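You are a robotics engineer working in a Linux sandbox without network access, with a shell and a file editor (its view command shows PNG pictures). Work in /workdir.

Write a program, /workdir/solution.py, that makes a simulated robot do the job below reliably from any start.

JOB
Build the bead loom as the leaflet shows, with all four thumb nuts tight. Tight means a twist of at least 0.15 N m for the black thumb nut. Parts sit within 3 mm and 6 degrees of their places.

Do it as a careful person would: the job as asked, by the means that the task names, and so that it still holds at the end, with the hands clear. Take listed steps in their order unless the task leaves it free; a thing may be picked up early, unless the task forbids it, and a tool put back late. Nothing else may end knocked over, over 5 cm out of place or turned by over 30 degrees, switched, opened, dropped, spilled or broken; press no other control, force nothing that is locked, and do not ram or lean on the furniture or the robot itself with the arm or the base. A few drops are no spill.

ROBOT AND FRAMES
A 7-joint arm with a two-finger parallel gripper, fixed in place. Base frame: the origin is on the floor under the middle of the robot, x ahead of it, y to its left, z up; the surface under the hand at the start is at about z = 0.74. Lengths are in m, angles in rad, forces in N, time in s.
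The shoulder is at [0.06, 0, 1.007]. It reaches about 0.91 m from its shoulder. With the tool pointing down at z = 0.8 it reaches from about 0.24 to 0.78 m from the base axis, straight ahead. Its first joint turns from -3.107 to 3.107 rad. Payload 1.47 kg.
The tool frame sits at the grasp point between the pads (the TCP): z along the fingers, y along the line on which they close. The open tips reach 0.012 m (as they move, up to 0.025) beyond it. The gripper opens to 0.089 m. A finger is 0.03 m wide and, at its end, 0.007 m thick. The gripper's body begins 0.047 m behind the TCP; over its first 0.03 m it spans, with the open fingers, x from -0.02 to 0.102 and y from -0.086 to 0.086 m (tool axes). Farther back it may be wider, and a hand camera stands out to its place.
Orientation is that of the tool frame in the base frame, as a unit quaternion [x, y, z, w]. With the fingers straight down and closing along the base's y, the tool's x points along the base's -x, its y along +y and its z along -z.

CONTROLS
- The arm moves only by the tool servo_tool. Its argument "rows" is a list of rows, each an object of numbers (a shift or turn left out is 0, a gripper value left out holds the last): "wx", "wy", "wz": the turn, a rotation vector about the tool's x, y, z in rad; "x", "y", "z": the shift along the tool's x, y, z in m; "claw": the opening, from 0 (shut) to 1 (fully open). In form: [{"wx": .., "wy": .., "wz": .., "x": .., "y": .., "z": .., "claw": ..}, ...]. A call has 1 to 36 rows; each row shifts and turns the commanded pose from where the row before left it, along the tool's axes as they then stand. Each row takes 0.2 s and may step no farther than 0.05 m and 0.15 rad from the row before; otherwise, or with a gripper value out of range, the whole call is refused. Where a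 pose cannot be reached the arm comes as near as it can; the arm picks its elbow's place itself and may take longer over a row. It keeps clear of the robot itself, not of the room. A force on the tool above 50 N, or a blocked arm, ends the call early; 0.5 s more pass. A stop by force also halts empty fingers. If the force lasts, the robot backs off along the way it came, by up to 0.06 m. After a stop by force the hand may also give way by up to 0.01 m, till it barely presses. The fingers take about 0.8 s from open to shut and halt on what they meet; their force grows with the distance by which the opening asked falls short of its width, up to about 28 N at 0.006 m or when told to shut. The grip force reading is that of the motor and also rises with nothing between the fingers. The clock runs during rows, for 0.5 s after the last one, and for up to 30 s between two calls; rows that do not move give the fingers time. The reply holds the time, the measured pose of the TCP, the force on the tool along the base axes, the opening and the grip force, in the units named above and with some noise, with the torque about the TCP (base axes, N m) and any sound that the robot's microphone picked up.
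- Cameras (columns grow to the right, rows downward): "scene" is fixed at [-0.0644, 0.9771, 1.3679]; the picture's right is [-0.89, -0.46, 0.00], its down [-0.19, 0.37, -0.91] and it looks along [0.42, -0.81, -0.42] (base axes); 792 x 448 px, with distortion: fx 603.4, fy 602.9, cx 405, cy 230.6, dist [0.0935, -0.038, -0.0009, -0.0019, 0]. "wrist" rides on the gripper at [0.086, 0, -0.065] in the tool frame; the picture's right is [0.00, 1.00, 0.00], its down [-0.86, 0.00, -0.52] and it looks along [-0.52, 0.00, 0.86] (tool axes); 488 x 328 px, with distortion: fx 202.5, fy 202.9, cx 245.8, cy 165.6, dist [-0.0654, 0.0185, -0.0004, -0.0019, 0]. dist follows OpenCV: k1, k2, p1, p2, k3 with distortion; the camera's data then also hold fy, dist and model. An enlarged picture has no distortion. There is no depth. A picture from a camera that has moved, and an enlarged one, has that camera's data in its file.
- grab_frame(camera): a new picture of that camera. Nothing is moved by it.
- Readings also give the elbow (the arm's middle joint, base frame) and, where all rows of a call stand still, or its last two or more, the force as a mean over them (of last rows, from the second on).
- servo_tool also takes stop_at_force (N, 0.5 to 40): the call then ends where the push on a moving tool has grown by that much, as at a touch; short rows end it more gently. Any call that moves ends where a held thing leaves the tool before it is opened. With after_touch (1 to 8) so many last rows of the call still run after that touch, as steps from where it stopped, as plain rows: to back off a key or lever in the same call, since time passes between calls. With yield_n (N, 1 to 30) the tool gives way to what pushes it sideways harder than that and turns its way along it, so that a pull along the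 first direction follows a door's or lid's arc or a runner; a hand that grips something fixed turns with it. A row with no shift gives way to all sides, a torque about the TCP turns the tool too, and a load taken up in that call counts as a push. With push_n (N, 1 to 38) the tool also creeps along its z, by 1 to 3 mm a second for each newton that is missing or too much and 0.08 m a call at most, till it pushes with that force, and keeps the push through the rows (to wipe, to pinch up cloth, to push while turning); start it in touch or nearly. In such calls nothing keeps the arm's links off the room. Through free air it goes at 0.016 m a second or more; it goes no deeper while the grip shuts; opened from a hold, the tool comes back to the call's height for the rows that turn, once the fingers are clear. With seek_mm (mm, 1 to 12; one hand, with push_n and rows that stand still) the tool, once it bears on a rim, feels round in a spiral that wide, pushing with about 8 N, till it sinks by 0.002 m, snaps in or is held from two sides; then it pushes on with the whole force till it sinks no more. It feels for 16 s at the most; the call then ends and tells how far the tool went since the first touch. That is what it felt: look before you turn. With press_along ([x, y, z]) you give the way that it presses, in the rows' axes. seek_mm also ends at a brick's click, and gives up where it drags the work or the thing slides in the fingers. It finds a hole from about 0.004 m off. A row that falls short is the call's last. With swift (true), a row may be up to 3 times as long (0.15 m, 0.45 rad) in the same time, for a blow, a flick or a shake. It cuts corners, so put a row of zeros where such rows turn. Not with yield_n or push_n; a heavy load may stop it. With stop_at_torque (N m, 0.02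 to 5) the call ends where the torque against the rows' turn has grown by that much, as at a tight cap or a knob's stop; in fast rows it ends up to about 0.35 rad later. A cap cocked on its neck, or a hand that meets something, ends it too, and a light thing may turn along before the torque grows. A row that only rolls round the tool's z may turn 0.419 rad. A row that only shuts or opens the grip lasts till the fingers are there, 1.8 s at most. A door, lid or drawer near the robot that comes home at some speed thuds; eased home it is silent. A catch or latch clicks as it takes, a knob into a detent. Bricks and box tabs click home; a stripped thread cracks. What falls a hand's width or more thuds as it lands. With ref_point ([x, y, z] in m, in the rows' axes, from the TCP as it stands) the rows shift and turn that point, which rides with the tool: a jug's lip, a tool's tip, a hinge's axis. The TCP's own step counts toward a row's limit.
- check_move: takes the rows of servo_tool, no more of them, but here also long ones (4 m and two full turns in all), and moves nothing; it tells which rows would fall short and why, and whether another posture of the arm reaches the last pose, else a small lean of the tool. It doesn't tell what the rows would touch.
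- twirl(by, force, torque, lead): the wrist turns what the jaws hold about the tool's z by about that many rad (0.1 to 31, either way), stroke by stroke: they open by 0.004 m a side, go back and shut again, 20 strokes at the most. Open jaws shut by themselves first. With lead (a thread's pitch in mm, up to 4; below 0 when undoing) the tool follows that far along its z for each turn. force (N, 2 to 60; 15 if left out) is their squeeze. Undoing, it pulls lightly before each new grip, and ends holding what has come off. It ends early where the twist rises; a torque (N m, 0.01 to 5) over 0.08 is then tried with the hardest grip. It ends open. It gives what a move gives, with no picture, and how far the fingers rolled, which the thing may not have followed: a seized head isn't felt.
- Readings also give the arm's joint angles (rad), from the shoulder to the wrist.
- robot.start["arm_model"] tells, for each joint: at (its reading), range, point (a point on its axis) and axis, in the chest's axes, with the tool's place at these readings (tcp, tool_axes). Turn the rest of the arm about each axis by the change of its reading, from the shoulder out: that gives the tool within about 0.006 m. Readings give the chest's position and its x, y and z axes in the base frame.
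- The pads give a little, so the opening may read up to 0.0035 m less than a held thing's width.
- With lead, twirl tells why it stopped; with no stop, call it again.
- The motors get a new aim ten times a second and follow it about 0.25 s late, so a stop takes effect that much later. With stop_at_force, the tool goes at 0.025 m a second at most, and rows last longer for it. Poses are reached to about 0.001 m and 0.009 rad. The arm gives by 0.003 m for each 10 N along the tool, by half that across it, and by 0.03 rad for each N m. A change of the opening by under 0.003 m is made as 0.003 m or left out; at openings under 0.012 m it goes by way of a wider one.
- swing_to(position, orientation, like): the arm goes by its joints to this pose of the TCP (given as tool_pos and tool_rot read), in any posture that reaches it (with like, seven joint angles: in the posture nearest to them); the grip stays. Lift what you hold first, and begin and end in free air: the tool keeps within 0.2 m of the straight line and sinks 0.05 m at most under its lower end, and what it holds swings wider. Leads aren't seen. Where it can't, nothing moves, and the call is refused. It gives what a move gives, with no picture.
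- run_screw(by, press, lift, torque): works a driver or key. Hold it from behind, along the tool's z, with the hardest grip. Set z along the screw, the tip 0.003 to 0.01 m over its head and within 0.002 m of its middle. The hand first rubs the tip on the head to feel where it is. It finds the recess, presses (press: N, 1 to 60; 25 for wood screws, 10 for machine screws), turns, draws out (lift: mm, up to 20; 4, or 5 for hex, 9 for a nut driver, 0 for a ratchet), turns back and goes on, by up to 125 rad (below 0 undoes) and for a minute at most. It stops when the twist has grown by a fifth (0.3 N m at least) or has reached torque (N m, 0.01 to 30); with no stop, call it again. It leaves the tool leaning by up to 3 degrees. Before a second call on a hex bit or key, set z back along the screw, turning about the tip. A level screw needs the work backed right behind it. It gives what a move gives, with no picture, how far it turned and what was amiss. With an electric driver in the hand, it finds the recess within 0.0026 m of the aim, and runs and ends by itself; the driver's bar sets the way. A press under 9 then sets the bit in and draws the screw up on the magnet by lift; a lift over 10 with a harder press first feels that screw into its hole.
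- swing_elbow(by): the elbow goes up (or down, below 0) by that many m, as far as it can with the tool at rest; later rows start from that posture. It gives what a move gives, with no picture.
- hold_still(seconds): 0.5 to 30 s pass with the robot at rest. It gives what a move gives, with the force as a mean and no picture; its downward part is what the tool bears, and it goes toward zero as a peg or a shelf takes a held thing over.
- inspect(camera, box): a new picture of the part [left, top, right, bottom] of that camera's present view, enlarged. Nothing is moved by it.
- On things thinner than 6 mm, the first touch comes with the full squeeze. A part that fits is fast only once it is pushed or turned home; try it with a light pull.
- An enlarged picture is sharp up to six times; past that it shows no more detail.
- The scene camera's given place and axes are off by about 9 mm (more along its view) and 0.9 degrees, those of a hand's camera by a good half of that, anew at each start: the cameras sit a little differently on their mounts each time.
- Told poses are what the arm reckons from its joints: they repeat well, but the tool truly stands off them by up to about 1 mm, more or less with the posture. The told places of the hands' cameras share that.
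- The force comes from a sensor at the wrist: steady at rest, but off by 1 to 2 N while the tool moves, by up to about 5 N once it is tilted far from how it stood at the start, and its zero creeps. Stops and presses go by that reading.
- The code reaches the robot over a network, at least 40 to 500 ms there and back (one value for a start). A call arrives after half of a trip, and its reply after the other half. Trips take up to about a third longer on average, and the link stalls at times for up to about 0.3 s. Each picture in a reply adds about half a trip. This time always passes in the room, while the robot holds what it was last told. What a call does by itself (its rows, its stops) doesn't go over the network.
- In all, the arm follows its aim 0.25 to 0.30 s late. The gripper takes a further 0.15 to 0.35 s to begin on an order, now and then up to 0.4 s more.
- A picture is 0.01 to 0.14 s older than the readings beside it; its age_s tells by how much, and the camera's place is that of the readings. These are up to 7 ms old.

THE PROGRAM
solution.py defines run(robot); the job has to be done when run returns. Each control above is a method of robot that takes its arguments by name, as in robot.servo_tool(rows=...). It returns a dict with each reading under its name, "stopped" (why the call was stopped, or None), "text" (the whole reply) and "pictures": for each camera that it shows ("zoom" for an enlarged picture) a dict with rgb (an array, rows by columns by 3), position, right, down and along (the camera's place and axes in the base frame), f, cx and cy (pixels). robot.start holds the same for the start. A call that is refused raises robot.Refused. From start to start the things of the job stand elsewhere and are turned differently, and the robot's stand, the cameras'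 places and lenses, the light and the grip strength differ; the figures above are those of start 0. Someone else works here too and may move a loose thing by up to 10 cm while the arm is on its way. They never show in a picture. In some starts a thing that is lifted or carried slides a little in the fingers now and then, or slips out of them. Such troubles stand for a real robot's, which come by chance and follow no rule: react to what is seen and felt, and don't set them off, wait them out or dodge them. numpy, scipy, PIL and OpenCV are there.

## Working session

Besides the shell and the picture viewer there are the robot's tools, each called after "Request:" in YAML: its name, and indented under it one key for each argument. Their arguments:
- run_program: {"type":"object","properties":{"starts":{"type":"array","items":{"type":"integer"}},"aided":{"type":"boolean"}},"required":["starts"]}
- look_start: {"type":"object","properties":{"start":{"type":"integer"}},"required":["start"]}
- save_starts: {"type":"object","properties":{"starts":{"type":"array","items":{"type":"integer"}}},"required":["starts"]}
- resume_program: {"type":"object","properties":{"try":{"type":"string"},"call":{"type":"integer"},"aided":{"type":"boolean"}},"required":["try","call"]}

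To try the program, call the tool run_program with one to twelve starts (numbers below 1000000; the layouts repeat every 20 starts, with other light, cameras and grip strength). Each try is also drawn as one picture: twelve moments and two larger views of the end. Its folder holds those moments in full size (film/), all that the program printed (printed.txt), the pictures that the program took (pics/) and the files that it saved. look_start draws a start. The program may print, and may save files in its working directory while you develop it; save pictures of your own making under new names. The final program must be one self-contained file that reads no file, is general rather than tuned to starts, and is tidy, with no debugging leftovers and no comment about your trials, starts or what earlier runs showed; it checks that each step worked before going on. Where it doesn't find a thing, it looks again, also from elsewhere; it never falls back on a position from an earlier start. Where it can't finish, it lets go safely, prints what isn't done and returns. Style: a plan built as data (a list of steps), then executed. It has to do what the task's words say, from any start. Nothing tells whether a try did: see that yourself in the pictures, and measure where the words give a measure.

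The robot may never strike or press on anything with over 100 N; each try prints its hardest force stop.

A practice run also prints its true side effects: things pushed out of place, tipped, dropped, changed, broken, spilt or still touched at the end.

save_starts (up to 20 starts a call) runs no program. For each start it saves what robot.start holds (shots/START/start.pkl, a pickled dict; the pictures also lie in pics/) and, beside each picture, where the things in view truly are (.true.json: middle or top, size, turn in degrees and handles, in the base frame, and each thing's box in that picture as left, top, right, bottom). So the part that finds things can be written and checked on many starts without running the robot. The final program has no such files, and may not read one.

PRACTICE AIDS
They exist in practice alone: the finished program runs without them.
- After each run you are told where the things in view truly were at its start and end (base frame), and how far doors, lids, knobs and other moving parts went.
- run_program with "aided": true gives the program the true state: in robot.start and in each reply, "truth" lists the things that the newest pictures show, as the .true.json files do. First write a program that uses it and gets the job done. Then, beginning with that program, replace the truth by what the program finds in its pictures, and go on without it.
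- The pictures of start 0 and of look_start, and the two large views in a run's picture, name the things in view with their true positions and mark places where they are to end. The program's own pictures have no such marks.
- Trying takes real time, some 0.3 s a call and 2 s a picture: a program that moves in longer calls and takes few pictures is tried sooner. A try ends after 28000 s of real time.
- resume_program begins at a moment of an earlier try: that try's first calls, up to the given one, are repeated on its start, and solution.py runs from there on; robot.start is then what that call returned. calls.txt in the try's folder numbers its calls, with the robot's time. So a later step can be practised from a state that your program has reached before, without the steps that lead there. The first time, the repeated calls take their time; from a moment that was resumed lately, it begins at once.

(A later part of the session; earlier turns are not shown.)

```bash
cd /workdir && cat src/b_things.py src/c_arm.py
```

```text
# ---------------------------------------------------------------- the things and the plan

TABLE = 0.74
FELT = 5 * MM
BED_TOP = 18 * MM
QUARTER = np.pi / 2
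ENDS = (-1, 1)
CORNERS = [(end, side) for end in ENDS for side in ENDS]
SPINS = [flat(0, 0, 0, angle) for angle in np.arange(24) * np.pi / 12]


@dataclass(eq=False)
class Kind:
    """A sort of thing.

    hues: see View.hue. rests: how it can rest, from the handiest way to the worst, each as a turn and the yaw after
    which it looks the same. turns: the poses in which it is the same thing. pinches: frames (y along the jaws'
    travel) with the width there, in mm. bites: how far the fingertips may go past such a frame, in mm.
    berth: its place in a tray, if it has one. twins: the poses in which it is easily mistaken for itself.
    """
    name: str
    shape: Shape
    hues: list = ()
    rests: list = field(default_factory=lambda: [(0 * X, np.pi)])
    turns: list = field(default_factory=lambda: [np.eye(4)])
    pinches: list = ()
    bites: tuple = ()
    berth: np.ndarray = None
    twins: list = ()
    hue_spread: float = 0.13

    def resting(self, turn):
        """Its pose when it rests on the origin, turned like this."""
        T = pose(turn=turn) @ pose(-self.shape.middle)
        return shifted(T, -apply(T, self.shape.skin)[:, 2].min() * Z)

    def rest_of(self, T):
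        """The number of the rest that is nearest to this pose."""
        return int(np.argmax([max((T @ turn)[2, :3] @ pose(turn=rest)[2, :3] for turn in self.turns)
                              for rest, _ in self.rests]))

    def stances(self, step, rest=0):
        """Its poses in one rest on the origin, turned in steps that move its ends by about one and a half steps."""
        turn, period = self.rests[rest]
        return [flat(0, 0, 0, yaw) @ self.resting(turn)
                for yaw in np.linspace(0, period, int(period * self.shape.radius / (1.7 * step)) + 1, endpoint=False)]


def at_mm(x, y, z, yaw=0.0):
    return flat(x * MM, y * MM, z * MM, yaw)


def from_above(height, yaw=0.0, y=0):
    return at_mm(0, y, height, yaw) @ pose(turn=np.pi * X)


def with_flip(turns, height):
    return turns + [from_above(height) @ T for T in turns]


BED = Kind("bed", Shape(
    blocks=[(-170, 170, -70, 70, 0, 18)], rods=[(148 * end, 40 * side, 10, 66.5, 3) for end, side in CORNERS],
    holes=[(35 * end, 50, 18, 4.1) for end in ENDS],
    slots=[(95 * end - 4.25, 95 * end + 4.25, -45.25, 45.25, 18) for end in ENDS]
    + [(141 * end - 17.4, 141 * end + 17.4, 40 * side - 9.4, 40 * side + 9.4, 18) for end, side in CORNERS],
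    spacing=4), [(0.38, -0.38)], hue_spread=0.2)
TRAY = Shape(blocks=[(-132.5, 132.5, -97.5, 97.5, 0, 5), (75, 105, -85, 85, 0, 17),
                     (6.5, 10.5, 20, 60, 0, 9), (29.5, 33.5, 20, 60, 0, 9)]
             + [(135 * end - 2.5, 135 * end + 2.5, -102.5, 102.5, 0, 16) for end in ENDS]
             + [(-137.5, 137.5, 100 * side - 2.5, 100 * side + 2.5, 0, 16) for side in ENDS],
             holes=[(90, -60, 17, 4.3)], slots=[(-132.4, 132.4, -97.4, 97.4, 5), (85.7, 94.3, -20.3, 70.3, 17)],
             spacing=5)
TRAYS = [Kind("green tray", TRAY, [(-0.45, -0.45)], hue_spread=0.22), Kind("blue tray", TRAY, [(-0.15, 0.32)], hue_spread=0.22)]
LEAFLET = Kind("leaflet", Shape(blocks=[(0, 1, -210, 210, 0, 297)], spacing=10), [(0.08, -0.1)], hue_spread=0.18)

POST = Kind("post", Shape(blocks=[(-2.4, 17, -9, 9, 0, 45), (-17, -11.6, -9, 9, 0, 45), (-17, 17, -9, 9, 0, 28.6)],
                          holes=[(7, 0, z, 3.75) for z in (0, 45)], spacing=2), [(0.3, -0.26)],
            rests=[(QUARTER * turn, 2 * np.pi) for turn in (0 * X, Y, -Y, X, -X, 2 * X)],
            pinches=[(from_above(z, yaw), width) for z in (33, 12) for yaw, width in ((0, 18), (QUARTER, 34))],
            bites=(12, 6, 0, -5), twins=with_flip(SPINS[::12], 45)[1:])
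ROLLER = Kind("roller", Shape(rods=[(0, 0, -29.4, 29.4, 10.45), (0, 0, -51.5, 51.5, 3.95)], spacing=2), [(0.24, -0.38)],
              rests=[(QUARTER * Y, np.pi)], turns=with_flip(SPINS[:1], 0),
              pinches=[(pose(turn=QUARTER * Y), 20.9)], bites=(5, 2, 0))
NUT = Kind("thumb nut", Shape(rods=[(0, 0, 0, 15, 12), (0, 0, 0, 3, 16), (0, 0, 0, 16, 11)],
                              holes=[(0, 0, z, 3.7) for z in (0, 16)], spacing=2), [(0.05, -0.06)],
           rests=[(0 * X, 0), (1.89 * Y, 2 * np.pi), (np.pi * X, 0)], turns=SPINS,
           pinches=[(from_above(10), 24), (from_above(2), 32)], bites=(5, 2, -1, -2, -2.7), twins=[from_above(16)])
COMB = Kind("comb", Shape(blocks=[(-3.9, 3.9, -44.9, 44.9, 0, 52.3)], coils=[(-2.5, 2.5, -43, 43, 52, 58)]),
            [(0.8, -0.17), (0.6, -0.12), (0.42, -0.08)], turns=SPINS[::12],
            rests=[(0 * X, np.pi), (QUARTER * X, 2 * np.pi), (QUARTER * Y, 2 * np.pi), (np.pi * X, np.pi)],
            pinches=[(from_above(46, QUARTER, y), 7.8) for y in (0, -20, 20, -35, 35)]
            + [(at_mm(0, y, 29) @ pose(turn=QUARTER * X), 58) for y in (0, -30, 30)],
            bites=(12, 8, 5, 2), berth=at_mm(90, 25, 7), twins=[from_above(52.3)])
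PIN = Kind("pin", Shape(rods=[(0, 0, 1, 54, 4), (0, 0, 0, 55, 3)], spacing=2), [(0.26, -0.74)],
           rests=[(0 * X, 0), (QUARTER * Y, np.pi)], turns=with_flip(SPINS, 55),
           pinches=[(from_above(44), 8)], bites=(14, 8, 2.5, 0, -3), berth=at_mm(90, -60, 6.8))
REEL = Kind("reel", Shape(rods=[(0, 0, 0, 30, 13), (0, 0, 0, 3, 15), (0, 0, 27, 30, 15)],
                          holes=[(0, 0, z, 4.65) for z in (0, 30)], spacing=2), [(0.22, -0.36), (0.09, -0.11), (1.05, -0.03), (0.8, -0.1)],
            rests=[(0 * X, 0), (QUARTER * Y, np.pi)], turns=with_flip(SPINS, 30),
            pinches=[(from_above(z), 30) for z in (15, 26)], bites=(10, 5, 0))


@dataclass(eq=False)
class Step:
    """One part to fit.

    seat: its pose on the bed. rims: the heights above the seat at which it meets a guide, and thread: the height
    from which it is screwed down, in mm. push: in N. red: a reel's colour.
    """
    name: str
    kind: Kind
    seat: np.ndarray
    rims: tuple
    push: float = 8.0
    thread: float = 0.0
    red: bool = False


@dataclass(eq=False)
class Thing:
    """Something in the room; a part that has been fitted knows its step."""
    kind: Kind
    pose: np.ndarray
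    step: Step = None
    redness: float = 0.0

    @property
    def shape(self):
        return self.kind.shape

    @property
    def middle(self):
        return apply(self.pose, self.shape.middle)

    @property
    def skin(self):
        return apply(self.pose, self.shape.skin)


KINDS = [POST, ROLLER, NUT, COMB, PIN, REEL]
NUT_WIDTH, NUT_TORQUE = 24 * MM, 0.25
PLAN = [
    *(Step(f"post {i}", POST, at_mm(141 * end, 40 * side, 12, np.pi * (end < 0)), (55, 6))
      for i, (end, side) in enumerate(CORNERS, 1)),
    *(Step(f"roller {i}", ROLLER, at_mm(134 * end, 0, 44.6, QUARTER) @ pose(turn=QUARTER * Y), (23, 16), push=5)
      for i, end in enumerate(ENDS, 1)),
    *(Step(f"thumb nut {i}", NUT, at_mm(148 * end, 40 * side, 57), (10,), push=6, thread=5.5)
      for i, (end, side) in enumerate(CORNERS, 1)),
    *(Step(f"comb {i}", COMB, at_mm(95 * end, 0, 8), (10,), push=10) for i, end in enumerate(ENDS, 1)),
    *(Step(f"pin {i}", PIN, at_mm(35 * end, 50, 6), (12,), push=10) for i, end in enumerate(ENDS, 1)),
    Step("red reel", REEL, at_mm(-35, 50, 18), (45,), push=5, red=True),
    Step("white reel", REEL, at_mm(35, 50, 18), (45,), push=5),
]


# ---------------------------------------------------------------- the arm

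FULL_OPENING = 0.089
LEAST_WRIST_BEND = 0.2
CAMERA_OUTWARD = np.diag([1.0, -1.0, -1.0])


class Arm:
    """Moves the tool to poses in the base frame and keeps the latest readings."""

    def __init__(self, robot):
        self.robot = robot
        self.model = {key: np.array(value) for key, value in robot.start["arm_model"].items()}
        self.chest = pose(robot.start["chest position"], np.array(robot.start["chest axes"]).T)
        self.shoulder = apply(self.chest, self.model["point"][0])
        self.read(robot.start)
        self.aim = self.pose

    def read(self, reply):
        self.reply = reply  #dev
        self.pose = pose(reply["tool_pos"], Rotation.from_quat(reply["tool_rot"]).as_matrix())
        self.opening = reply["opening"]
        self.joints = np.array(reply["joint angles"])
        return reply["stopped"]

    def forward(self, joints):
        """The tool's pose at these joint angles, and its Jacobian."""
        T, points, axes = self.chest, [], []
        for point, axis, angle in zip(self.model["point"], self.model["axis"], joints - self.model["at"]):
            points.append(apply(T, point))
            axes.append(T[:3, :3] @ axis)
            step = pose(turn=axis * angle)
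            T = T @ shifted(step, point - step[:3, :3] @ point)
        T = T @ pose(self.model["tcp"], self.model["tool_axes"].T)
        return T, np.hstack([np.cross(axes, T[:3, 3] - points), axes]).T

    def posture(self, T, twist=0.0):
        """Joint angles that reach T with the elbow up and the upper arm twisted like this, or None."""
        bearing, _, _, _, _, roll = self.polar(T)
        joints = np.array([bearing, 0.3, twist, 1.7, 0.0, 1.1, roll])
        free = [0, 1, 3, 4, 5, 6]
        for _ in range(14):
            now, jacobian = self.forward(joints)
            error = np.r_[T[:3, 3] - now[:3, 3], rotvec(T @ inv(now))]
            if norm(error) < 1e-3:
                low, high = self.model["range"].T
                within = np.all((joints > low + 0.05) & (joints < high - 0.05))
                return joints if within and joints[5] > LEAST_WRIST_BEND else None
            J = jacobian[:, free]
            step = np.linalg.solve(J.T @ J + 1e-5 * np.eye(6), J.T @ error)
            joints[free] += step * min(1, 0.6 / norm(step))
        return None

    def bearing(self, points):
        return np.arctan2(points[..., 1] - self.shoulder[1], points[..., 0] - self.shoulder[0])

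    def roll(self, T):
        """How far the camera is turned from pointing away from the robot, for one pose or many."""
        return wrap(self.bearing(T[..., :3, 3]) - np.arctan2(T[..., 1, 0] + T[..., 0, 1], T[..., 0, 0] - T[..., 1, 1]))

    def polar(self, T, roll_near=0.0):
        """T as bearing, reach and height about the shoulder, lean of the tool (two numbers) and roll."""
        bearing = self.bearing(T[:3, 3])
        lean = turn_between(-Z, (flat(0, 0, 0, -bearing) @ T)[:3, 2])
        return np.array([bearing, norm((T[:3, 3] - self.shoulder)[:2]), T[2, 3], *lean[:2],
                         roll_near + wrap(self.roll(T) - roll_near)])

    def from_polar(self, values):
        bearing, reach, height, lean_x, lean_y, roll = values
        return (flat(*self.shoulder[:2], 0, bearing) @ pose((reach, 0, height), (lean_x, lean_y, 0))
                @ flat(0, 0, 0, -roll) @ pose(turn=CAMERA_OUTWARD))

    def arc(self, a, b):
        """Poses between two polar ones, round the shoulder, which never wind up the wrist."""
        length = np.hypot(norm((b - a)[1:3]), abs(b[0] - a[0]) * max(a[1], b[1]))
        count = int(max(length / 0.045, norm(b[3:5] - a[3:5]) / 0.13, abs(b[5] - a[5]) / 0.13)) + 1
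        return [self.from_polar(a + (b - a) * (i + 1) / count) for i in range(count)]

    def follow(self, path, step=0.048, opening=None, trust=0.25, **options):
        """Goes through the poses of path in straight rows; returns why it stopped early, or None.

        trust: how much of the error that is left at the end the next move makes up for.
        """
        poses = [self.aim]
        for T in path:
            start = poses[-1]
            shift, turn = T[:3, 3] - start[:3, 3], rotvec(inv(start) @ T)
            count = int(max(norm(shift) / step, norm(turn) / 0.148)) + 1
            poses += [shifted(start @ pose(turn=turn * i / count), shift * i / count) for i in range(1, count + 1)]
        poses.append(poses[-1])
        for first in range(0, len(poses) - 1, 36):
            part = poses[first:first + 37]
            rows = [self.row(inv(a) @ b, opening) for a, b in zip(part, part[1:])]
            stopped = self.read(self.robot.servo_tool(rows=rows, **options))
            error = inv(part[-1]) @ self.pose
            if stopped or norm(error[:3, 3]) > 6 * MM:
                self.aim = self.pose
                return stopped or "the arm fell short"
        self.aim = poses[-1] @ pose(trust * error[:3, 3], trust * rotvec(error))
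        return None

    @staticmethod
    def row(step, opening):
        row = dict(zip(("x", "y", "z", "wx", "wy", "wz"), map(float, (*step[:3, 3], *rotvec(step)))))
        if opening is not None:
            row["claw"] = float(np.clip(opening / FULL_OPENING, 0, 1))
        return row

    def grip(self, opening):
        self.read(self.robot.servo_tool(rows=[{"claw": float(np.clip(opening / FULL_OPENING, 0, 1))}]))

    def seek(self):
        """Bears down and feels round in a small spiral until the held part sinks into its guide."""
        down = (-self.pose[2, :3]).tolist()
        stopped = self.read(self.robot.servo_tool(rows=[{"z": 0.0}] * 4, push_n=8, seek_mm=3, press_along=down))
        self.aim = self.pose
        return stopped

    def screw(self, torque):
        """Turns the held nut down its thread; returns why that ended, or None."""
        stopped = self.read(self.robot.twirl(by=31, force=15, torque=torque, lead=1.0))
        self.aim = self.pose
        return stopped

    def swing(self, T, joints):
        self.read(self.robot.swing_to(position=T[:3, 3].tolist(), like=joints.tolist(),
                                      orientation=Rotation.from_matrix(T[:3, :3]).as_quat().tolist()))
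        self.aim = T if norm(self.pose[:3, 3] - T[:3, 3]) < 2 * MM else self.pose

    def square_up(self):
        """Brings the elbow, which drifts aside in long moves, back over the arm in small steps."""
        twist = self.joints[2]
        for rest in np.linspace(twist, 0, int(abs(twist) / 0.45 + 0.4) + 1)[1:]:
            joints = self.posture(self.aim, rest)
            if joints is not None and abs(joints - self.joints).max() < 1.0:
                self.swing(self.aim, joints)

    def tangled(self):
        """Whether the arm has strayed far from the posture that all moves are planned for."""
        joints = self.posture(self.pose)
        return joints is None or abs(joints - self.joints).max() > 1.2
```

```bash
cd /workdir && cat src/d_plan.py src/f_work.py
```

```text
# ---------------------------------------------------------------- choosing grips and viewpoints

CAMERA = np.array([0.086, 0, -0.065])
HEADROOM = 16 * MM
LEAST_GAP = 0.8 * MM
TWIRL_STROKE = 2.7


def clearance(hand, T, things, most=8 * MM):
    """The least distance from the hand at T to the things and to the table, up to most."""
    corners = apply(T, hand.corners)
    low, high = hand.corners.min(0) - most, hand.corners.max(0) + most
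    gap = min(most, corners[:, 2].min() - TABLE)
    for thing in things:
        if norm((thing.middle - T[:3, 3])[:2]) < thing.shape.radius + 0.3:
            skin = apply(inv(T) @ thing.pose, thing.shape.skin)
            skin = skin[np.all((skin > low) & (skin < high), axis=1)]
            if len(skin):
                gap = min(gap, hand.gap(skin).min(), thing.shape.gap(apply(inv(thing.pose), corners)).min())
    return gap


def safe_height(things):
    """A height that clears everything but the leaflet."""
    return max(thing.skin[:, 2].max() for thing in things if thing.kind is not LEAFLET) + HEADROOM


def lifted(T, points, height):
    """The tool's pose T, raised if need be until these points of its frame are at that height."""
    return shifted(T, max(0.0, height - apply(T, points)[:, 2].min()) * Z)


@dataclass(eq=False)
class Grip:
    """The tool's pose in a part's frame, the part's width there, and a cost that grows as the hold gets poorer."""
    kind: Kind
    pose: np.ndarray
    width: float
    cost: float

    @cached_property
    def skin(self):
        return apply(inv(self.pose), self.kind.shape.skin)

    @cached_property
    def fits(self):
        return hand_shape(self.width).gap(self.skin).min() > -0.3 * MM


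@cache
def grips(kind):
    found = []
    for (frame, width), tilt, aside, bite in itertools.product(kind.pinches, range(-180, 180, 10), (0, -10, 10), kind.bites):
        width, tip = width * MM, tip_reach(width * MM)
        G = frame @ pose(turn=np.radians(tilt) * Y) @ pose((aside * MM, 0, bite * MM - tip))
        skin = apply(inv(G), kind.shape.skin)
        touched = skin[(abs(skin[:, 1]) > width / 2 - 0.3 * MM) & (abs(skin[:, 0]) < 0.015) & (skin[:, 2] < tip)]
        if len(touched) > 1:
            depth, extent = tip - touched[:, 2].min(), norm(np.ptp(touched[:, ::2], axis=0))
            off_centre = abs(apply(inv(G), kind.shape.middle)[0] - touched[:, 0].mean())
            cost = 0.006 / (depth + MM) + 0.004 / (extent + MM) + 8 * width + 15 * off_centre + abs(aside) / 20
            found += [Grip(kind, G @ flat(0, 0, 0, flip), width, cost) for flip in (0, np.pi)]
    return found


@dataclass(eq=False)
class Stand:
    """One end of a move: the part's pose, the hand's opening round it, and the cost of being there."""
    pose: np.ndarray
    opening: float
    cost: float


@dataclass(eq=False)
class Move:
    grip: Grip
    pick: Stand
    place: Stand

    @property
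    def cost(self):
        return self.grip.cost + self.pick.cost + self.place.cost


class Planner:
    """Finds grips and viewpoints that the arm can reach without touching anything."""

    def __init__(self, arm):
        self.arm = arm

    def reachable(self, T, spare=6 * MM):
        return self.arm.posture(shifted(T, spare * unit((T[:3, 3] - self.arm.shoulder) * (1, 1, 0)))) is not None

    def strains(self, kind, poses):
        """How awkward each grip (rows) is with the part at each of the poses (columns)."""
        tools = np.array(poses) @ np.array([grip.pose for grip in grips(kind)])[:, None]
        widths = np.array([[grip.width] for grip in grips(kind)])
        lean, roll = np.arccos(np.clip(-tools[..., 2, 2], -1, 1)), abs(self.arm.roll(tools))
        up = tools[..., 2, :]
        tips = up[..., 3] + tip_reach(widths) * up[..., 2] - 0.015 * abs(up[..., 0]) - (widths / 2 + 0.009) * abs(up[..., 1])
        floor = apply(poses[0], kind.shape.skin)[:, 2].min()
        possible = (lean < 1.45) & (roll < 2.6) & (tips > floor + MM)
        return np.where(possible, (lean / 0.4) ** 2 + lean + (roll / 2) ** 4 + roll / 20, np.inf)

    def stand(self, grip, poses, strains, things, margins, bound):
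        """The cheapest way to have the hand round a part at one of the poses, if there is one under the bound."""
        best, height = None, safe_height(things)
        for index in np.argsort(strains)[:16]:
            if strains[index] >= bound:
                break
            tool, found = poses[index] @ grip.pose, None
            shut = clearance(hand_shape(grip.width), tool, things)
            for margin in margins if shut > LEAST_GAP else ():
                opening = grip.width + 2 * margin * MM
                gap = min(shut, clearance(hand_shape(opening), tool, things))
                cost = strains[index] + (margins[0] - margin) / 6 + (max(0.0, 6 * MM - gap) / (3.5 * MM)) ** 2
                if gap > LEAST_GAP and cost < (found.cost if found else bound):
                    found = Stand(poses[index], opening, cost)
            above = lifted(tool, np.vstack([hand_shape(grip.width).corners, grip.skin]), height)
            if found and self.reachable(above, 2 * MM) and self.reachable(tool):
                best, bound = found, found.cost
        return best

    def transfer(self, part, ends, things):
        """The cheapest move that takes the part to one of the ends, or None."""
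        kind, best = part.kind, None
        starts = [part.pose @ turn for turn in kind.turns]
        picks, places = self.strains(kind, starts), self.strains(kind, ends)
        least = np.array([grip.cost for grip in grips(kind)]) + picks.min(1) + places.min(1)
        for index in np.argsort(least)[:400]:
            grip, bound = grips(kind)[index], best.cost - 0.1 if best else 40.0
            if least[index] >= bound:
                break
            if grip.fits:
                pick = self.stand(grip, starts, picks[index], things, (7, 4, 2.5), bound - grip.cost - places[index].min())
                place = pick and self.stand(grip, ends, places[index], things, (4, 2), bound - grip.cost - pick.cost)
                best = Move(grip, pick, place) if place else best
        return best

    def turning_pose(self, T, leaflet):
        """T, rolled so that the hand turns as little as may be and keeps off the leaflet while it works a nut."""
        def cost(tool):
            sweep = [tool @ flat(0, 0, 0, angle) for angle in np.linspace(0, TWIRL_STROKE, 10)]
            gap = min(clearance(hand_shape(0.036), swept, [leaflet], 0.015) for swept in sweep)
            return abs(self.arm.roll(tool) - self.arm.roll(self.arm.pose)) - 500 * gap

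        return min((T @ flat(0, 0, 0, roll - self.arm.roll(T)) for roll in np.linspace(-2.6, 0.3, 30)), key=cost)

    def viewpoint(self, target, things, roll, slant, distance=0.29, load=()):
        """A tool pose from which the camera sees the target, as near as may be to this roll and slant."""
        hand, bearing = hand_shape(FULL_OPENING), self.arm.bearing(target)
        for turn, less in sorted(itertools.product((1, 0.7, 0.4, 0), np.arange(0, 1.2, 0.15)),
                                 key=lambda change: change[1] - change[0]):
            side = flat(*target, bearing - roll * turn) @ pose(turn=(slant - less) * Y)
            T = side @ pose(distance * Z, -0.33 * Y) @ pose(turn=CAMERA_OUTWARD) @ pose(-CAMERA)
            T = lifted(T, np.vstack([hand.corners, *load]), safe_height(things))
            if self.reachable(T) and clearance(hand, T, things, 0.03) > 0.015:
                return T
        return None

    def route(self, end, hand, points, things):
        """Poses up to end that keep the points of the tool's frame above the things and the hand off the leaflet."""
        start, height = self.arm.polar(self.arm.aim, self.arm.joints[6]), safe_height(things)
        leaflet = [thing for thing in things if thing.kind is LEAFLET]
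        enough = min(clearance(hand, T, leaflet, 0.025) for T in (self.arm.aim, end)) - 3 * MM
        best = -np.inf, None
        for inward, upward in ((0, 0), (0.04, 0.02), (0.08, 0.04), (0.14, 0.06)):
            between = (start + self.arm.polar(end)) / 2 + (0, -inward, upward, 0, 0, 0)
            stops = [start, *[between] * (inward > 0), self.arm.polar(end)]
            path = [lifted(T, points, height - 2 * MM) for a, b in zip(stops, stops[1:]) for T in self.arm.arc(a, b)]
            gap = min(clearance(hand, T, leaflet, 0.025) for T in path)
            if gap > enough and all(self.reachable(T, 0) for T in path[2:-1:3]):
                return path
            best = max(best, (gap, path), key=lambda entry: entry[0])
        return best[1]


# ---------------------------------------------------------------- moving and looking

BED_VIEWS = [(-0.06, -1.9, 0.25), (0.04, -1.3, 0.65), (0.0, 0.0, -0.25), (-0.04, 1.3, 0.65), (0.06, 1.9, 0.25)]
HOME_HEIGHT = 1.04
SEARCH_VIEWS = [(-1.3, 0.5), (0.0, 0.1), (1.3, 0.5)]
CLOSE_VIEWS = [(1.4, 0.6), (0.0, 0.4), (-1.4, 0.6)]


class Mishap(Exception):
    """Something went wrong that another try may mend; near is the place to look at."""

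    def __init__(self, what, near=None):
        super().__init__(what)
        self.near = near


class Unfinished(Exception):
    """The job cannot be finished."""


class Worker:
    """Moves the hand about above the table, keeps track of what it holds, and looks at things."""

    def __init__(self, robot):
        self.robot, self.arm, self.scene = robot, Arm(robot), Scene()
        self.planner = Planner(self.arm)
        self.lens = View(robot.start["pictures"]["wrist"])
        self.lens.camera = inv(self.arm.pose) @ self.lens.told
        self.load = self.hold = self.width = None

    def obstacles(self):
        return self.scene.things(self.load)

    def bulk(self, opening=0.0):
        """Points on the hand and on its load, in the tool's frame."""
        hand = hand_shape(round(max(self.arm.opening, opening), 3)).corners
        return np.vstack([hand, apply(self.hold, self.load.shape.skin)]) if self.load else hand

    def check_load(self, stopped=None):
        if self.load is None:
            return
        if abs(self.arm.opening - self.width + MM) > 3.5 * MM or "left the tool" in (stopped or ""):
            part, self.load = self.load, None
            self.scene.parts.remove(part)
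            raise Mishap(f"the {part.kind.name} is not in the fingers", apply(self.arm.pose @ self.hold, part.shape.middle))
        self.load.pose = self.arm.pose @ self.hold

    def go(self, path, **options):
        """Follows a path through free air."""
        stopped = self.arm.follow(path, **options)
        if stopped: note("  STOP", stopped, self.arm.pose[:3, 3], self.arm.joints, self.arm.opening, self.arm.reply["contact_force"])  #dev
        self.check_load(stopped)
        if stopped:
            raise Mishap(stopped, self.arm.pose[:3, 3])

    def rise(self):
        """Goes straight up until the hand and its load clear everything."""
        T = lifted(self.arm.aim, self.bulk(), safe_height(self.obstacles()))
        if T[2, 3] > self.arm.aim[2, 3] + 3 * MM:
            self.go([shifted(self.arm.aim, 3 * MM * Z), T], step=0.015)

    def travel(self, T, opening=None):
        """Goes to T, or to the place above it that clears everything, over all that stands on the table."""
        self.rise()
        things, bulk = self.obstacles(), self.bulk(opening or 0.0)
        hand = hand_shape(round(max(self.arm.opening, opening or 0.0), 3))
        end = lifted(T, bulk, safe_height(things))
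        if not self.planner.reachable(end, 0):
            raise Mishap("the place is out of reach")
        path = self.planner.route(end, hand, bulk, things)
        self.go(path, step=0.024 if self.load else 0.048, opening=opening)
        if self.load is None:
            self.arm.square_up()

    def go_home(self):
        """Swings the empty hand, from high up, to a place over the middle of the table."""
        arm = self.arm
        arm.follow([shifted(arm.aim, max(0.0, HOME_HEIGHT - arm.aim[2, 3]) * Z)], step=0.024)
        home = arm.from_polar([arm.bearing(self.scene.frame()[:3, 3]), 0.38, HOME_HEIGHT, 0, 0, 0])
        arm.swing(home, arm.posture(home))

    def lower(self, T, slow_at=(), force=4.0):
        """Goes down to T, in short rows near the given heights above it; tells whether it touched something."""
        heights = [self.arm.aim[2, 3] - T[2, 3]]
        while heights[-1] > 0:
            near = any(-3.5 * MM < heights[-1] - height < 7 * MM for height in slow_at)
            heights.append(max(0.0, heights[-1] - (1.5 if near else 5) * MM))
        stopped = self.arm.follow([shifted(T, height * Z) for height in heights], stop_at_force=force)
        self.check_load(stopped)
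        return stopped is not None

    def snap(self, points=None, zoom=1.55):
        """A picture by the hand's camera: enlarged round these points, or of the part above the fingers."""
        size = self.lens.size
        middle = size * (0.5, 0.0)
        if points is not None:
            pixels = self.lens.project(apply(inv(self.arm.pose), points))
            middle = (pixels.min(0) + pixels.max(0)) / 2
            zoom = np.clip(min(size / (np.ptp(pixels, axis=0) + 40)), 1, zoom)
        corner = np.clip(middle - size / zoom / 2, 0, size - size / zoom)
        reply = self.robot.inspect(camera="wrist", box=[*map(float, corner), *map(float, corner + size / zoom)])
        fingers = Thing(Kind("hand", hand_shape(round(self.arm.opening, 3), camera=False)), self.arm.pose)
        return View(reply["pictures"]["zoom"], self.scene.mount, self.scene.cast, [fingers])

    def overview(self):
        height, width = self.robot.start["pictures"]["scene"]["rgb"].shape[:2]
        return View(self.robot.inspect(camera="scene", box=[0, 0, width, height])["pictures"]["zoom"])

    def look_at(self, target, roll, slant, radius=None):
        """A list with a wide view of the target, or a close one of this radius; empty if the arm cannot get there."""
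        T = self.planner.viewpoint(target, self.obstacles(), roll, slant, 0.22 if radius else 0.29, [self.bulk()])
        if T is None:
            note("no viewpoint", target, roll, slant)  #dev
            return []
        self.travel(T, None if self.load else FULL_OPENING)
        return [self.snap(target + radius * np.vstack([np.eye(3), -np.eye(3)]), 2.6) if radius else self.snap()]

    def look_round(self, target, angles=SEARCH_VIEWS, radius=None):
        return [view for roll, slant in angles for view in self.look_at(target, roll, slant, radius)]

    def tour(self, roll=0.0, slant=0.15):
        """Views of both trays, of the table between them and of the bed from all round."""
        away, left, _, middle = self.scene.frame()[:3].T
        first, second = sorted((tray.middle for tray in self.scene.trays), key=lambda point: -point @ left)
        half = [(first + 0.05 * away, roll, slant), (first - 0.06 * away, roll, slant),
                (middle - 0.09 * away + 0.09 * left, roll, slant)]
        bed = [(self.scene.bed.middle + shift * left - 0.03 * Z, *angles) for shift, *angles in BED_VIEWS]
        rest = [(middle - 0.09 * away - 0.09 * left, roll, slant), (second - 0.06 * away, roll, slant),
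                (second + 0.05 * away, roll, slant)]
        return [view for stop in half + bed + rest for view in self.look_at(*stop)]

    def survey(self):
        """Finds the fixtures, calibrates the hand's camera on the bed, and finds the parts."""
        scene = self.scene
        for roll in (0.0, 0.6, -0.6):
            if not scene.sketch(self.overview()):
                continue
            self.go_home()
            views = self.tour(roll)
            if scene.calibrate(views):
                scene.find_laid_out(views)
                show("survey", views, scene.things(), scene.things())  #dev
                return
        raise Unfinished("the bed, the trays and the leaflet cannot be made out")

    def sweeps(self, near):
        """Sets of wide views with the area that they cover: round a place, if one is given, then everywhere."""
        area = self.scene.area(0.008, beyond=0.1)
        if near is not None:
            yield self.look_round(self.scene.on_floor(near)), area[np.linalg.norm((area - near)[:, :2], axis=1) < 0.22]
        for angles in SEARCH_VIEWS:
            yield self.tour(*angles), area

    def check_suspects(self, kind, views, area, checked):
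        """Looks closely at the places where the views seem to show a missing part, save those already checked."""
        scene = self.scene
        for score, suspect in scene.suspects(kind, views, area)[:6]:
            new = all(part.kind is not kind or norm(part.middle - suspect.middle) > 0.015 for _, part in checked)
            if new and score > LIKELY / 2 and kind in scene.lacking():
                close = self.look_round(suspect.middle, CLOSE_VIEWS, 1.2 * kind.shape.radius)
                close += nearest_views(views, suspect.middle, 3 - len(close))
                scene.track_bed(close, scene.on_floor(suspect.middle))
                checked.append(scene.identify(suspect, close))
                note("  suspect", kind.name, score, suspect.middle / MM, checked[-1][0])  #dev
                show("close", close, [checked[-1][1]], scene.things())  #dev
                scene.adopt(checked[-1:], LIKELY)

    def search(self, near=None):
        """Looks round a place where something went wrong, and on till every part is accounted for."""
        scene, checked = self.scene, []
        for views, area in self.sweeps(near) if near is not None or scene.lacking() else ():
            scene.relocate_bed(views)
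            scene.drop_missing(views)
            for kind in scene.lacking():
                self.check_suspects(kind, views, area, checked)
            show("search", views, scene.things(), scene.things())  #dev
            if not scene.lacking():
                return
        scene.adopt(checked, LIKELY / 2)
        if scene.lacking():
            raise Unfinished("not found: " + ", ".join(kind.name for kind in scene.lacking()))
```

```bash
cd /workdir && cat src/e_scene.py
```

```text
# ---------------------------------------------------------------- what stands where

ON_TABLE = (0.01, 0.01, 0.8 * MM, 0.003, 0.003, 0.1)
NUDGED = (3 * MM, 3 * MM, 0.4 * MM, 0.002, 0.002, 0.02)
IN_PLACE = (0.5 * MM, 0.5 * MM, 0.4 * MM, 0.003, 0.003, 0.01)
AS_SEEN = (5 * MM, 5 * MM, 0.5 * MM, 0.003, 0.003, 0.2)
LEANING = (5 * MM, 5 * MM, 4 * MM, 0.15, 0.15, 0.2)
LIKELY = 0.18


def best_of(scored):
    return max(scored, key=lambda entry: entry[0])


def best_scan(kind, stances, spots, views, step):
    clues = [Clues(view, kind) for view in views]
    return best_of(scan(clues, stances, spot, step) for spot in spots)


def turned(T, angles):
    """T moved to the origin and turned about the vertical by each angle."""
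    return [flat(0, 0, 0, angle) @ pose(turn=T[:3, :3]) for angle in angles]


def nearest_views(views, point, count):
    seeing = [view for view in views if view.shows(np.array([point, point + 0.015 * Z])).all()]
    return sorted(seeing, key=lambda view: norm(view.eye - point) / view.focal)[:count]


def nearest_clues(clues, point, count):
    views = nearest_views([clue.view for clue in clues], point, count)
    return [clue for clue in clues if clue.view in views]


def misfit(part, seat):
    """How far a part is from the nearest of its equal poses at the seat: aside, above and turned."""
    nearest = min((seat @ turn for turn in part.kind.turns), key=lambda T: norm(part.pose[:3, :3] - T[:3, :3]))
    shift = part.middle - apply(nearest, part.shape.middle)
    spins = len(part.shape.rods) > 0
    angle = norm(turn_between(part.pose[:3, 2], nearest[:3, 2]) if spins else rotvec(inv(nearest) @ part.pose))
    return norm(shift[:2]), shift[2], angle


class Scene:
    """The bed, the fixtures and the parts, as last seen."""

    def __init__(self):
        self.bed = self.leaflet = None
        self.trays, self.parts = [], []
        self.mount, self.cast = np.eye(4), 0.0

    def things(self, *apart_from):
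        return [thing for thing in (self.bed, self.leaflet, *self.trays, *self.parts) if thing not in apart_from]

    def around(self, point, *apart_from):
        return [t for t in self.things(*apart_from) if norm((t.middle - point)[:2]) < t.shape.radius + 0.1]

    def loose(self, kind=None):
        return [part for part in self.parts if kind in (part.kind, None) and part.step is None]

    def fitted(self):
        return [part for part in self.parts if part.step]

    def open_steps(self):
        return [step for step in PLAN if all(part.step is not step for part in self.parts)]

    def lacking(self):
        """The kinds of which not every part is accounted for."""
        return [kind for kind in KINDS
                if sum(part.kind is kind for part in self.parts) < sum(step.kind is kind for step in PLAN)]

    def seat(self, step):
        return self.bed.pose @ step.seat

    def set_bed(self, T):
        for part in self.fitted():
            part.pose = T @ inv(self.bed.pose) @ part.pose
        self.bed.pose = T

    def on_floor(self, point):
        """The place under this point on the table, a tray's felt, a holder or the bed."""
        height = 0.0
        for thing in (self.bed, *self.trays):
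            x, y, _ = apply(inv(thing.pose), point)
            for (x0, x1), (y0, y1), (_, top) in thing.shape.blocks:
                if x0 < x < x1 and y0 < y < y1 and min(x1 - x0, y1 - y0) > 0.02:
                    height = max(height, top)
        return np.r_[point[:2], self.bed.pose[2, 3] + height]

    def rests_level(self, part):
        """Whether the part rests squarely on a floor or in its berth."""
        rest = pose(turn=part.kind.rests[part.kind.rest_of(part.pose)][0])
        square = max((part.pose @ turn)[2, :3] @ rest[2, :3] for turn in part.kind.turns) > np.cos(0.03)
        return square and abs(part.skin[:, 2].min() - self.on_floor(part.middle)[2]) < 3.5 * MM

    def strays(self):
        """The loose parts that lie on the bed or reach over it."""
        return [part for part in self.loose()
                if np.any(np.all(abs(apply(inv(self.bed.pose), part.skin)[:, :2]) < BED.shape.blocks[0, :2, 1], axis=1))]

    def frame(self):
        """Midway between the trays, with x away from the robot."""
        a, b = (tray.pose[:3, 3] for tray in self.trays)
        away = np.cross(Z, b - a)
        away *= np.sign(away @ (a + b))
        return flat(*(a + b) / 2, np.arctan2(away[1], away[0]))

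    def area(self, spacing, beyond=0.0):
        """Spots all over the trays and the table between them, and so far beyond."""
        frame, width = self.frame(), norm((self.trays[0].pose - self.trays[1].pose)[:3, 3]) / 2 + 0.11 + beyond
        spots = frame[:3, 3] + grid(0.7, spacing)
        x, y, _ = apply(inv(frame), spots).T
        return spots[(x > -0.19) & (x < 0.19 + beyond) & (abs(y) < width)]

    def free_spots(self, part):
        """Places to set a part down, on the felt or on the bed, the roomiest first."""
        spots = [spot for spot in map(self.on_floor, self.area(0.02)) if spot[2] > self.bed.pose[2, 3] + MM]
        room = np.full(len(spots), np.inf)
        for thing in self.things(part):
            skin = thing.skin[::3]
            for i, spot in enumerate(spots):
                room[i] = np.linalg.norm(skin[skin[:, 2] > spot[2] + 2 * MM] - spot, axis=1).min(initial=room[i])
        feet = [min(self.on_floor(spot + offset)[2] for offset in grid(0.03, 0.03)) > spot[2] - MM for spot in spots]
        chosen = []
        for i in np.argsort(-room):
            if feet[i] and room[i] > 0.035 and all(norm(spots[i] - spot) > 0.1 for spot in chosen):
                chosen.append(spots[i])
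        return chosen

    # ------------------------------------------------------------ the fixtures

    def sketch(self, view):
        """Finds the bed, the trays and the leaflet roughly in one wide view; tells whether all were clear."""
        spots = [spot + TABLE * Z for spot in grid(1.0, 0.12) if 0.25 < norm(spot) < 0.85 and spot[0] > -0.2]
        score, T = best_scan(BED, BED.stances(0.007), spots, [view], 0.01)
        self.bed, scores = Thing(BED, T), [score - 0.15]
        spots = [spot for spot in spots if 0.15 < norm(spot - T[:3, 3]) < 0.5]
        found = [best_scan(kind, kind.stances(0.014), spots, [view], 0.01) for kind in TRAYS]
        self.trays = [Thing(kind, T) for kind, (_, T) in zip(TRAYS, found)]
        behind = self.frame() @ pose(0.2 * X, np.pi / 6 * Y)
        found.append(best_scan(LEAFLET, turned(behind, np.arange(-7, 8) * 0.04), behind[:3, 3] + grid(0.08, 0.08),
                               [view], 0.007))
        self.leaflet = Thing(LEAFLET, found[-1][1])
        note("sketch", np.array(scores + [score for score, _ in found]))  #dev
        return min(scores + [score for score, _ in found]) > 0.2

    def refine(self, thing, views, steps):
        """Homes in on a large thing in finer and finer steps; returns the share of its edges that were found."""
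        for step in steps:
            angles = np.arange(-4, 5) * 1.5 * step / thing.shape.radius
            _, thing.pose = best_scan(thing.kind, turned(thing.pose, angles), [thing.pose[:3, 3]], views, step)
        guesses = [shifted(thing.pose, offset) for offset in grid(4 * MM, 4 * MM)]
        thing.pose, share = best_fit(thing.shape, guesses, views, (0.01, 0.01, 1e-4, 1e-3, 1e-3, 0.03), enough=0.7)
        return share

    def calibrate(self, views):
        """Fits the bed, and the hand camera's place and colour cast, to views from many sides; tells whether it could."""
        best = 0.0, None, None
        for guess in grid(0.02, 0.02):
            for view in views:
                view.camera = view.told @ pose(turn=guess)
            bed = Thing(BED, self.bed.pose)
            self.refine(bed, nearest_views(views, bed.middle, 4), (0.012, 0.003))
            T, share = fit(BED.shape, bed.pose, views, ON_TABLE, reaches=(14, 10, 8, 5, 3, 2, 2), calibrate=True)
            best = max(best, (share, T, inv(views[0].told) @ views[0].camera), key=lambda entry: entry[0])
            if share > 0.75:
                break
        share, T, self.mount = best
        note("calibrated", share)  #dev
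        if share < 0.55:
            return False
        for view in views:
            view.camera = view.told @ self.mount
        top = apply(T, grid(0.06, 0.01) + BED_TOP * Z)
        self.cast = np.median(np.vstack([view.hues_at(top) for view in views]), axis=0) - BED.hues[0]
        for view in views:
            view.cast = self.cast
        holes = Shape(holes=BED.shape.holes / MM, rods=[(0, 0, 0, 1, 1)])
        T = max((T, T @ flat(0, 0, 0, np.pi)), key=lambda T: fit(holes, T, views, [1e-6] * 6, reaches=(3,))[1])
        for thing in (self.leaflet, *self.trays):
            thing.pose = shifted(thing.pose, T[:3, 3] - self.bed.pose[:3, 3])
        self.bed.pose = T
        self.refine(self.leaflet, views, (0.008, 0.003))
        return all(self.place_tray(tray, nearest_views(views, tray.middle, 3)) for tray in self.trays)

    def place_tray(self, tray, views):
        """Fits a tray, with its holder at the end that shows no felt; tells whether it could."""
        def felt(T):
            top = apply(T, [(0.09, y, 0.017) for y in np.linspace(-0.08, 0.08, 17)])
            return np.mean(np.concatenate([view.tint(tray.kind)[view.pixels(top[view.shows(top)])] for view in views] + [[0.5]]))

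        _, T = best_scan(tray.kind, tray.kind.stances(4 * MM), tray.pose[:3, 3] + grid(0.048, 0.048), views, 4 * MM)
        tray.pose = min(T, T @ flat(0, 0, 0, np.pi), key=felt)
        share = self.refine(tray, views, (2 * MM,))
        note("tray", share, felt(T), felt(T @ flat(0, 0, 0, np.pi)))  #dev
        return share > 0.45

    def track_bed(self, views, near):
        """Follows the bed, which slides easily, in close views round a point on it; tells whether it could."""
        if BED.shape.gap(apply(inv(self.bed.pose), [near]))[0] > 0.02 + near[2] - TABLE:
            return False
        pivot = pose(near)
        guesses = [pose(near + shift, yaw * Z) @ inv(pivot) @ self.bed.pose
                   for yaw in (0, -0.04, 0.04) for shift in grid(6 * MM, 6 * MM)]
        T, share = best_fit(BED.shape, guesses, views, NUDGED, self.parts, pivot, 0.72)
        note("   bed %.2f" % share, (apply(T @ inv(self.bed.pose), near) - near) / MM, np.degrees(rotvec(T @ inv(self.bed.pose))))  #dev
        if share > 0.55:
            self.set_bed(T)
        return share > 0.55

    def relocate_bed(self, views):
        """Measures the bed anew, and seeks it if it has been moved; tells whether it was found."""
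        T, share = fit(BED.shape, self.bed.pose, views, ON_TABLE, self.parts)
        if share < 0.62:
            stances = turned(self.bed.pose, np.arange(-12, 13) * 0.05)
            bed = Thing(BED, best_scan(BED, stances, self.bed.pose[:3, 3] + grid(0.084, 0.084), views, 0.007)[1])
            self.refine(bed, views, (0.002,))
            moved = [Thing(part.kind, bed.pose @ inv(self.bed.pose) @ part.pose) for part in self.fitted()]
            T, share = max((T, share), fit(BED.shape, bed.pose, views, ON_TABLE, moved), key=lambda found: found[1])
        note("  relocate %.2f" % share, (T - self.bed.pose)[:3, 3] / MM, np.degrees(rotvec(T @ inv(self.bed.pose))))  #dev
        if share > 0.5:
            self.set_bed(T)
        return share > 0.5

    # ------------------------------------------------------------ the parts

    def clues(self, kind, views, *apart_from):
        known = self.things(*apart_from)
        covers = [thing for thing in known if thing.kind in (kind, LEAFLET)]
        return [Clues(view, kind, covers, [thing for thing in known if thing not in covers]) for view in views]

    def examine(self, clues, T, spread, bias=0.0, part=None):
        """Fits a part near T, or a twin that is better by the bias; returns how sure that is, and the part."""
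        kind = clues[0].kind
        middle = apply(T, kind.shape.middle)
        close, others = nearest_clues(clues, middle, 4), self.around(middle, part)
        if not close:
            return 0.0, Thing(kind, T)
        T, share = refit(kind, T, [clue.view for clue in close], spread, others, kind.twins, bias)
        seen = Thing(kind, T)
        if kind is REEL:
            thread = seen.skin[abs(kind.shape.skin[:, 2] - kind.shape.middle[2]) < 9 * MM]
            reds = [clue.view.hues_at(thread, [seen, *others])[:, 0] for clue in clues]
            seen.redness = np.percentile(np.concatenate([*reds, [0.0]]), 85)
        return share * likeness(close, T)[0], seen

    def follow_part(self, part, views):
        """Measures a loose part anew, within about a centimetre of where it was; returns how sure that is."""
        spread = AS_SEEN if self.rests_level(part) else LEANING
        clues = self.clues(part.kind, nearest_views(views, part.middle, 3), part)
        score, seen = self.examine(clues, part.pose, np.divide(spread, 3), 0.08, part)
        _, T = scan(clues, turned(part.pose, np.arange(-3, 4) * 0.1), part.pose[:3, 3], 1.5 * MM)
        moved = self.examine(clues, T, spread, 0.08, part)
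        if moved[0] > score + 0.06:
            score, seen = moved
        if score > LIKELY:
            part.pose = seen.pose
        return score

    def drop_missing(self, views):
        """Forgets the loose parts that the views don't bear out."""
        for part in self.loose():
            if len(nearest_views(views, part.middle, 2)) == 2 and self.follow_part(part, views) < LIKELY:
                note("gone", part.kind.name, part.middle)  #dev
                self.parts.remove(part)

    def adopt(self, found, least):
        """Adds the missing parts among those found, the surest first."""
        for score, part in sorted(found, key=lambda entry: -entry[0]):
            inside = apply(part.pose, part.shape.core)
            taken = any(other.shape.gap(apply(inv(other.pose), inside)).min() < -MM for other in self.parts)
            if score > least and not taken and part.kind in self.lacking():
                note("  adopt", part.kind.name, score, part.middle * 1000, "up", part.pose[2, :3], "red", part.redness)  #dev
                self.parts.append(part)

    def floors(self, spot):
        """The places on the floors round a spot, one for each height that they have."""
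        heights = {round(z / (3 * MM)): z for _, _, z in map(self.on_floor, spot + grid(0.018, 0.009))}
        return [np.r_[spot[:2], z] for z in heights.values()]

    def find_laid_out(self, views):
        """Finds the parts that stand ready on the floors and in their berths."""
        found = []
        for kind in KINDS:
            clues, stances = self.clues(kind, views), kind.stances(3 * MM)
            if kind.berth is not None:
                berths = [self.examine(clues, tray.pose @ kind.berth, IN_PLACE, np.inf) for tray in self.trays]
                found += [(score + LIKELY / 2, part) for score, part in berths]
                continue
            for spot in hot_spots(clues, self.area(0.008) + 0.02 * Z, 40):
                close = nearest_clues(clues, spot, 2)
                score, T = best_of(scan(close, stances, floor, 3 * MM) for floor in self.floors(spot)) if close else (0, None)
                twins = [twin for twin in [np.eye(4), *kind.twins] if twin[2, 2] > 0 and score > 0.3]
                found += [self.examine(clues, T @ twin, AS_SEEN, np.inf) for twin in twins]
        self.adopt(found, LIKELY)

    def guesses(self, clues, spot):
        """Poses in which a part may lie round a spot, level and leaning, each with its likeness and spread."""
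        kind, level = clues[0].kind, []
        for rest in range(len(kind.rests)):
            stances, floors = kind.stances(3 * MM, rest), self.floors(spot)
            perch = spot - apply(stances[0], kind.shape.middle)
            floors += [perch] * int(perch[2] > max(floor[2] for floor in floors) + 6 * MM)
            level += [scan(clues, stances, floor, 3 * MM) for floor in floors]
        level += [(likeness(clues, T)[0], T) for T in self.niches(kind) if norm((apply(T, kind.shape.middle) - spot)[:2]) < 0.03]
        level = sorted(level, key=lambda guess: -guess[0])[:4]
        return [(*guess, AS_SEEN) for guess in level] + [(*settle(clues, T), LEANING) for _, T in level]

    def niches(self, kind):
        """The poses of a part that sticks in its berth or in an open seat, or is caught above that."""
        seats = [shifted(self.seat(step), height * MM * Z) for step in self.open_steps() if step.kind is kind
                 for height in {0, step.thread, *step.rims}]
        return seats + [tray.pose @ kind.berth for tray in self.trays if kind.berth is not None]

    def suspects(self, kind, views, area):
        """Where in the area the views seem to show a part of this kind, the likeliest first."""
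        clues = self.clues(kind, views)
        points = np.vstack([area + height * Z for height in (0.008, 0.022, 0.036, 0.05, 0.07)])
        found = []
        for spot in hot_spots(clues, points, 12):
            close = nearest_clues(clues, spot, 3)
            if close:
                found.append(self.examine(clues, *best_of(self.guesses(close, spot))[1:]))
        found += [self.examine(clues, T, AS_SEEN) for T in self.niches(kind)]
        return sorted(found, key=lambda entry: -entry[0])

    def identify(self, suspect, views):
        """The surest fit of a suspected part in close views, and how sure it is; a level rest is favoured."""
        clues = self.clues(suspect.kind, views)
        guesses = self.guesses(clues, suspect.middle) + [(0, suspect.pose, LEANING)]
        found = [(self.examine(clues, T, spread), spread) for _, T, spread in guesses]
        return best_of((score * (1.0 if spread is AS_SEEN else 0.92), part) for (score, part), spread in found)
```

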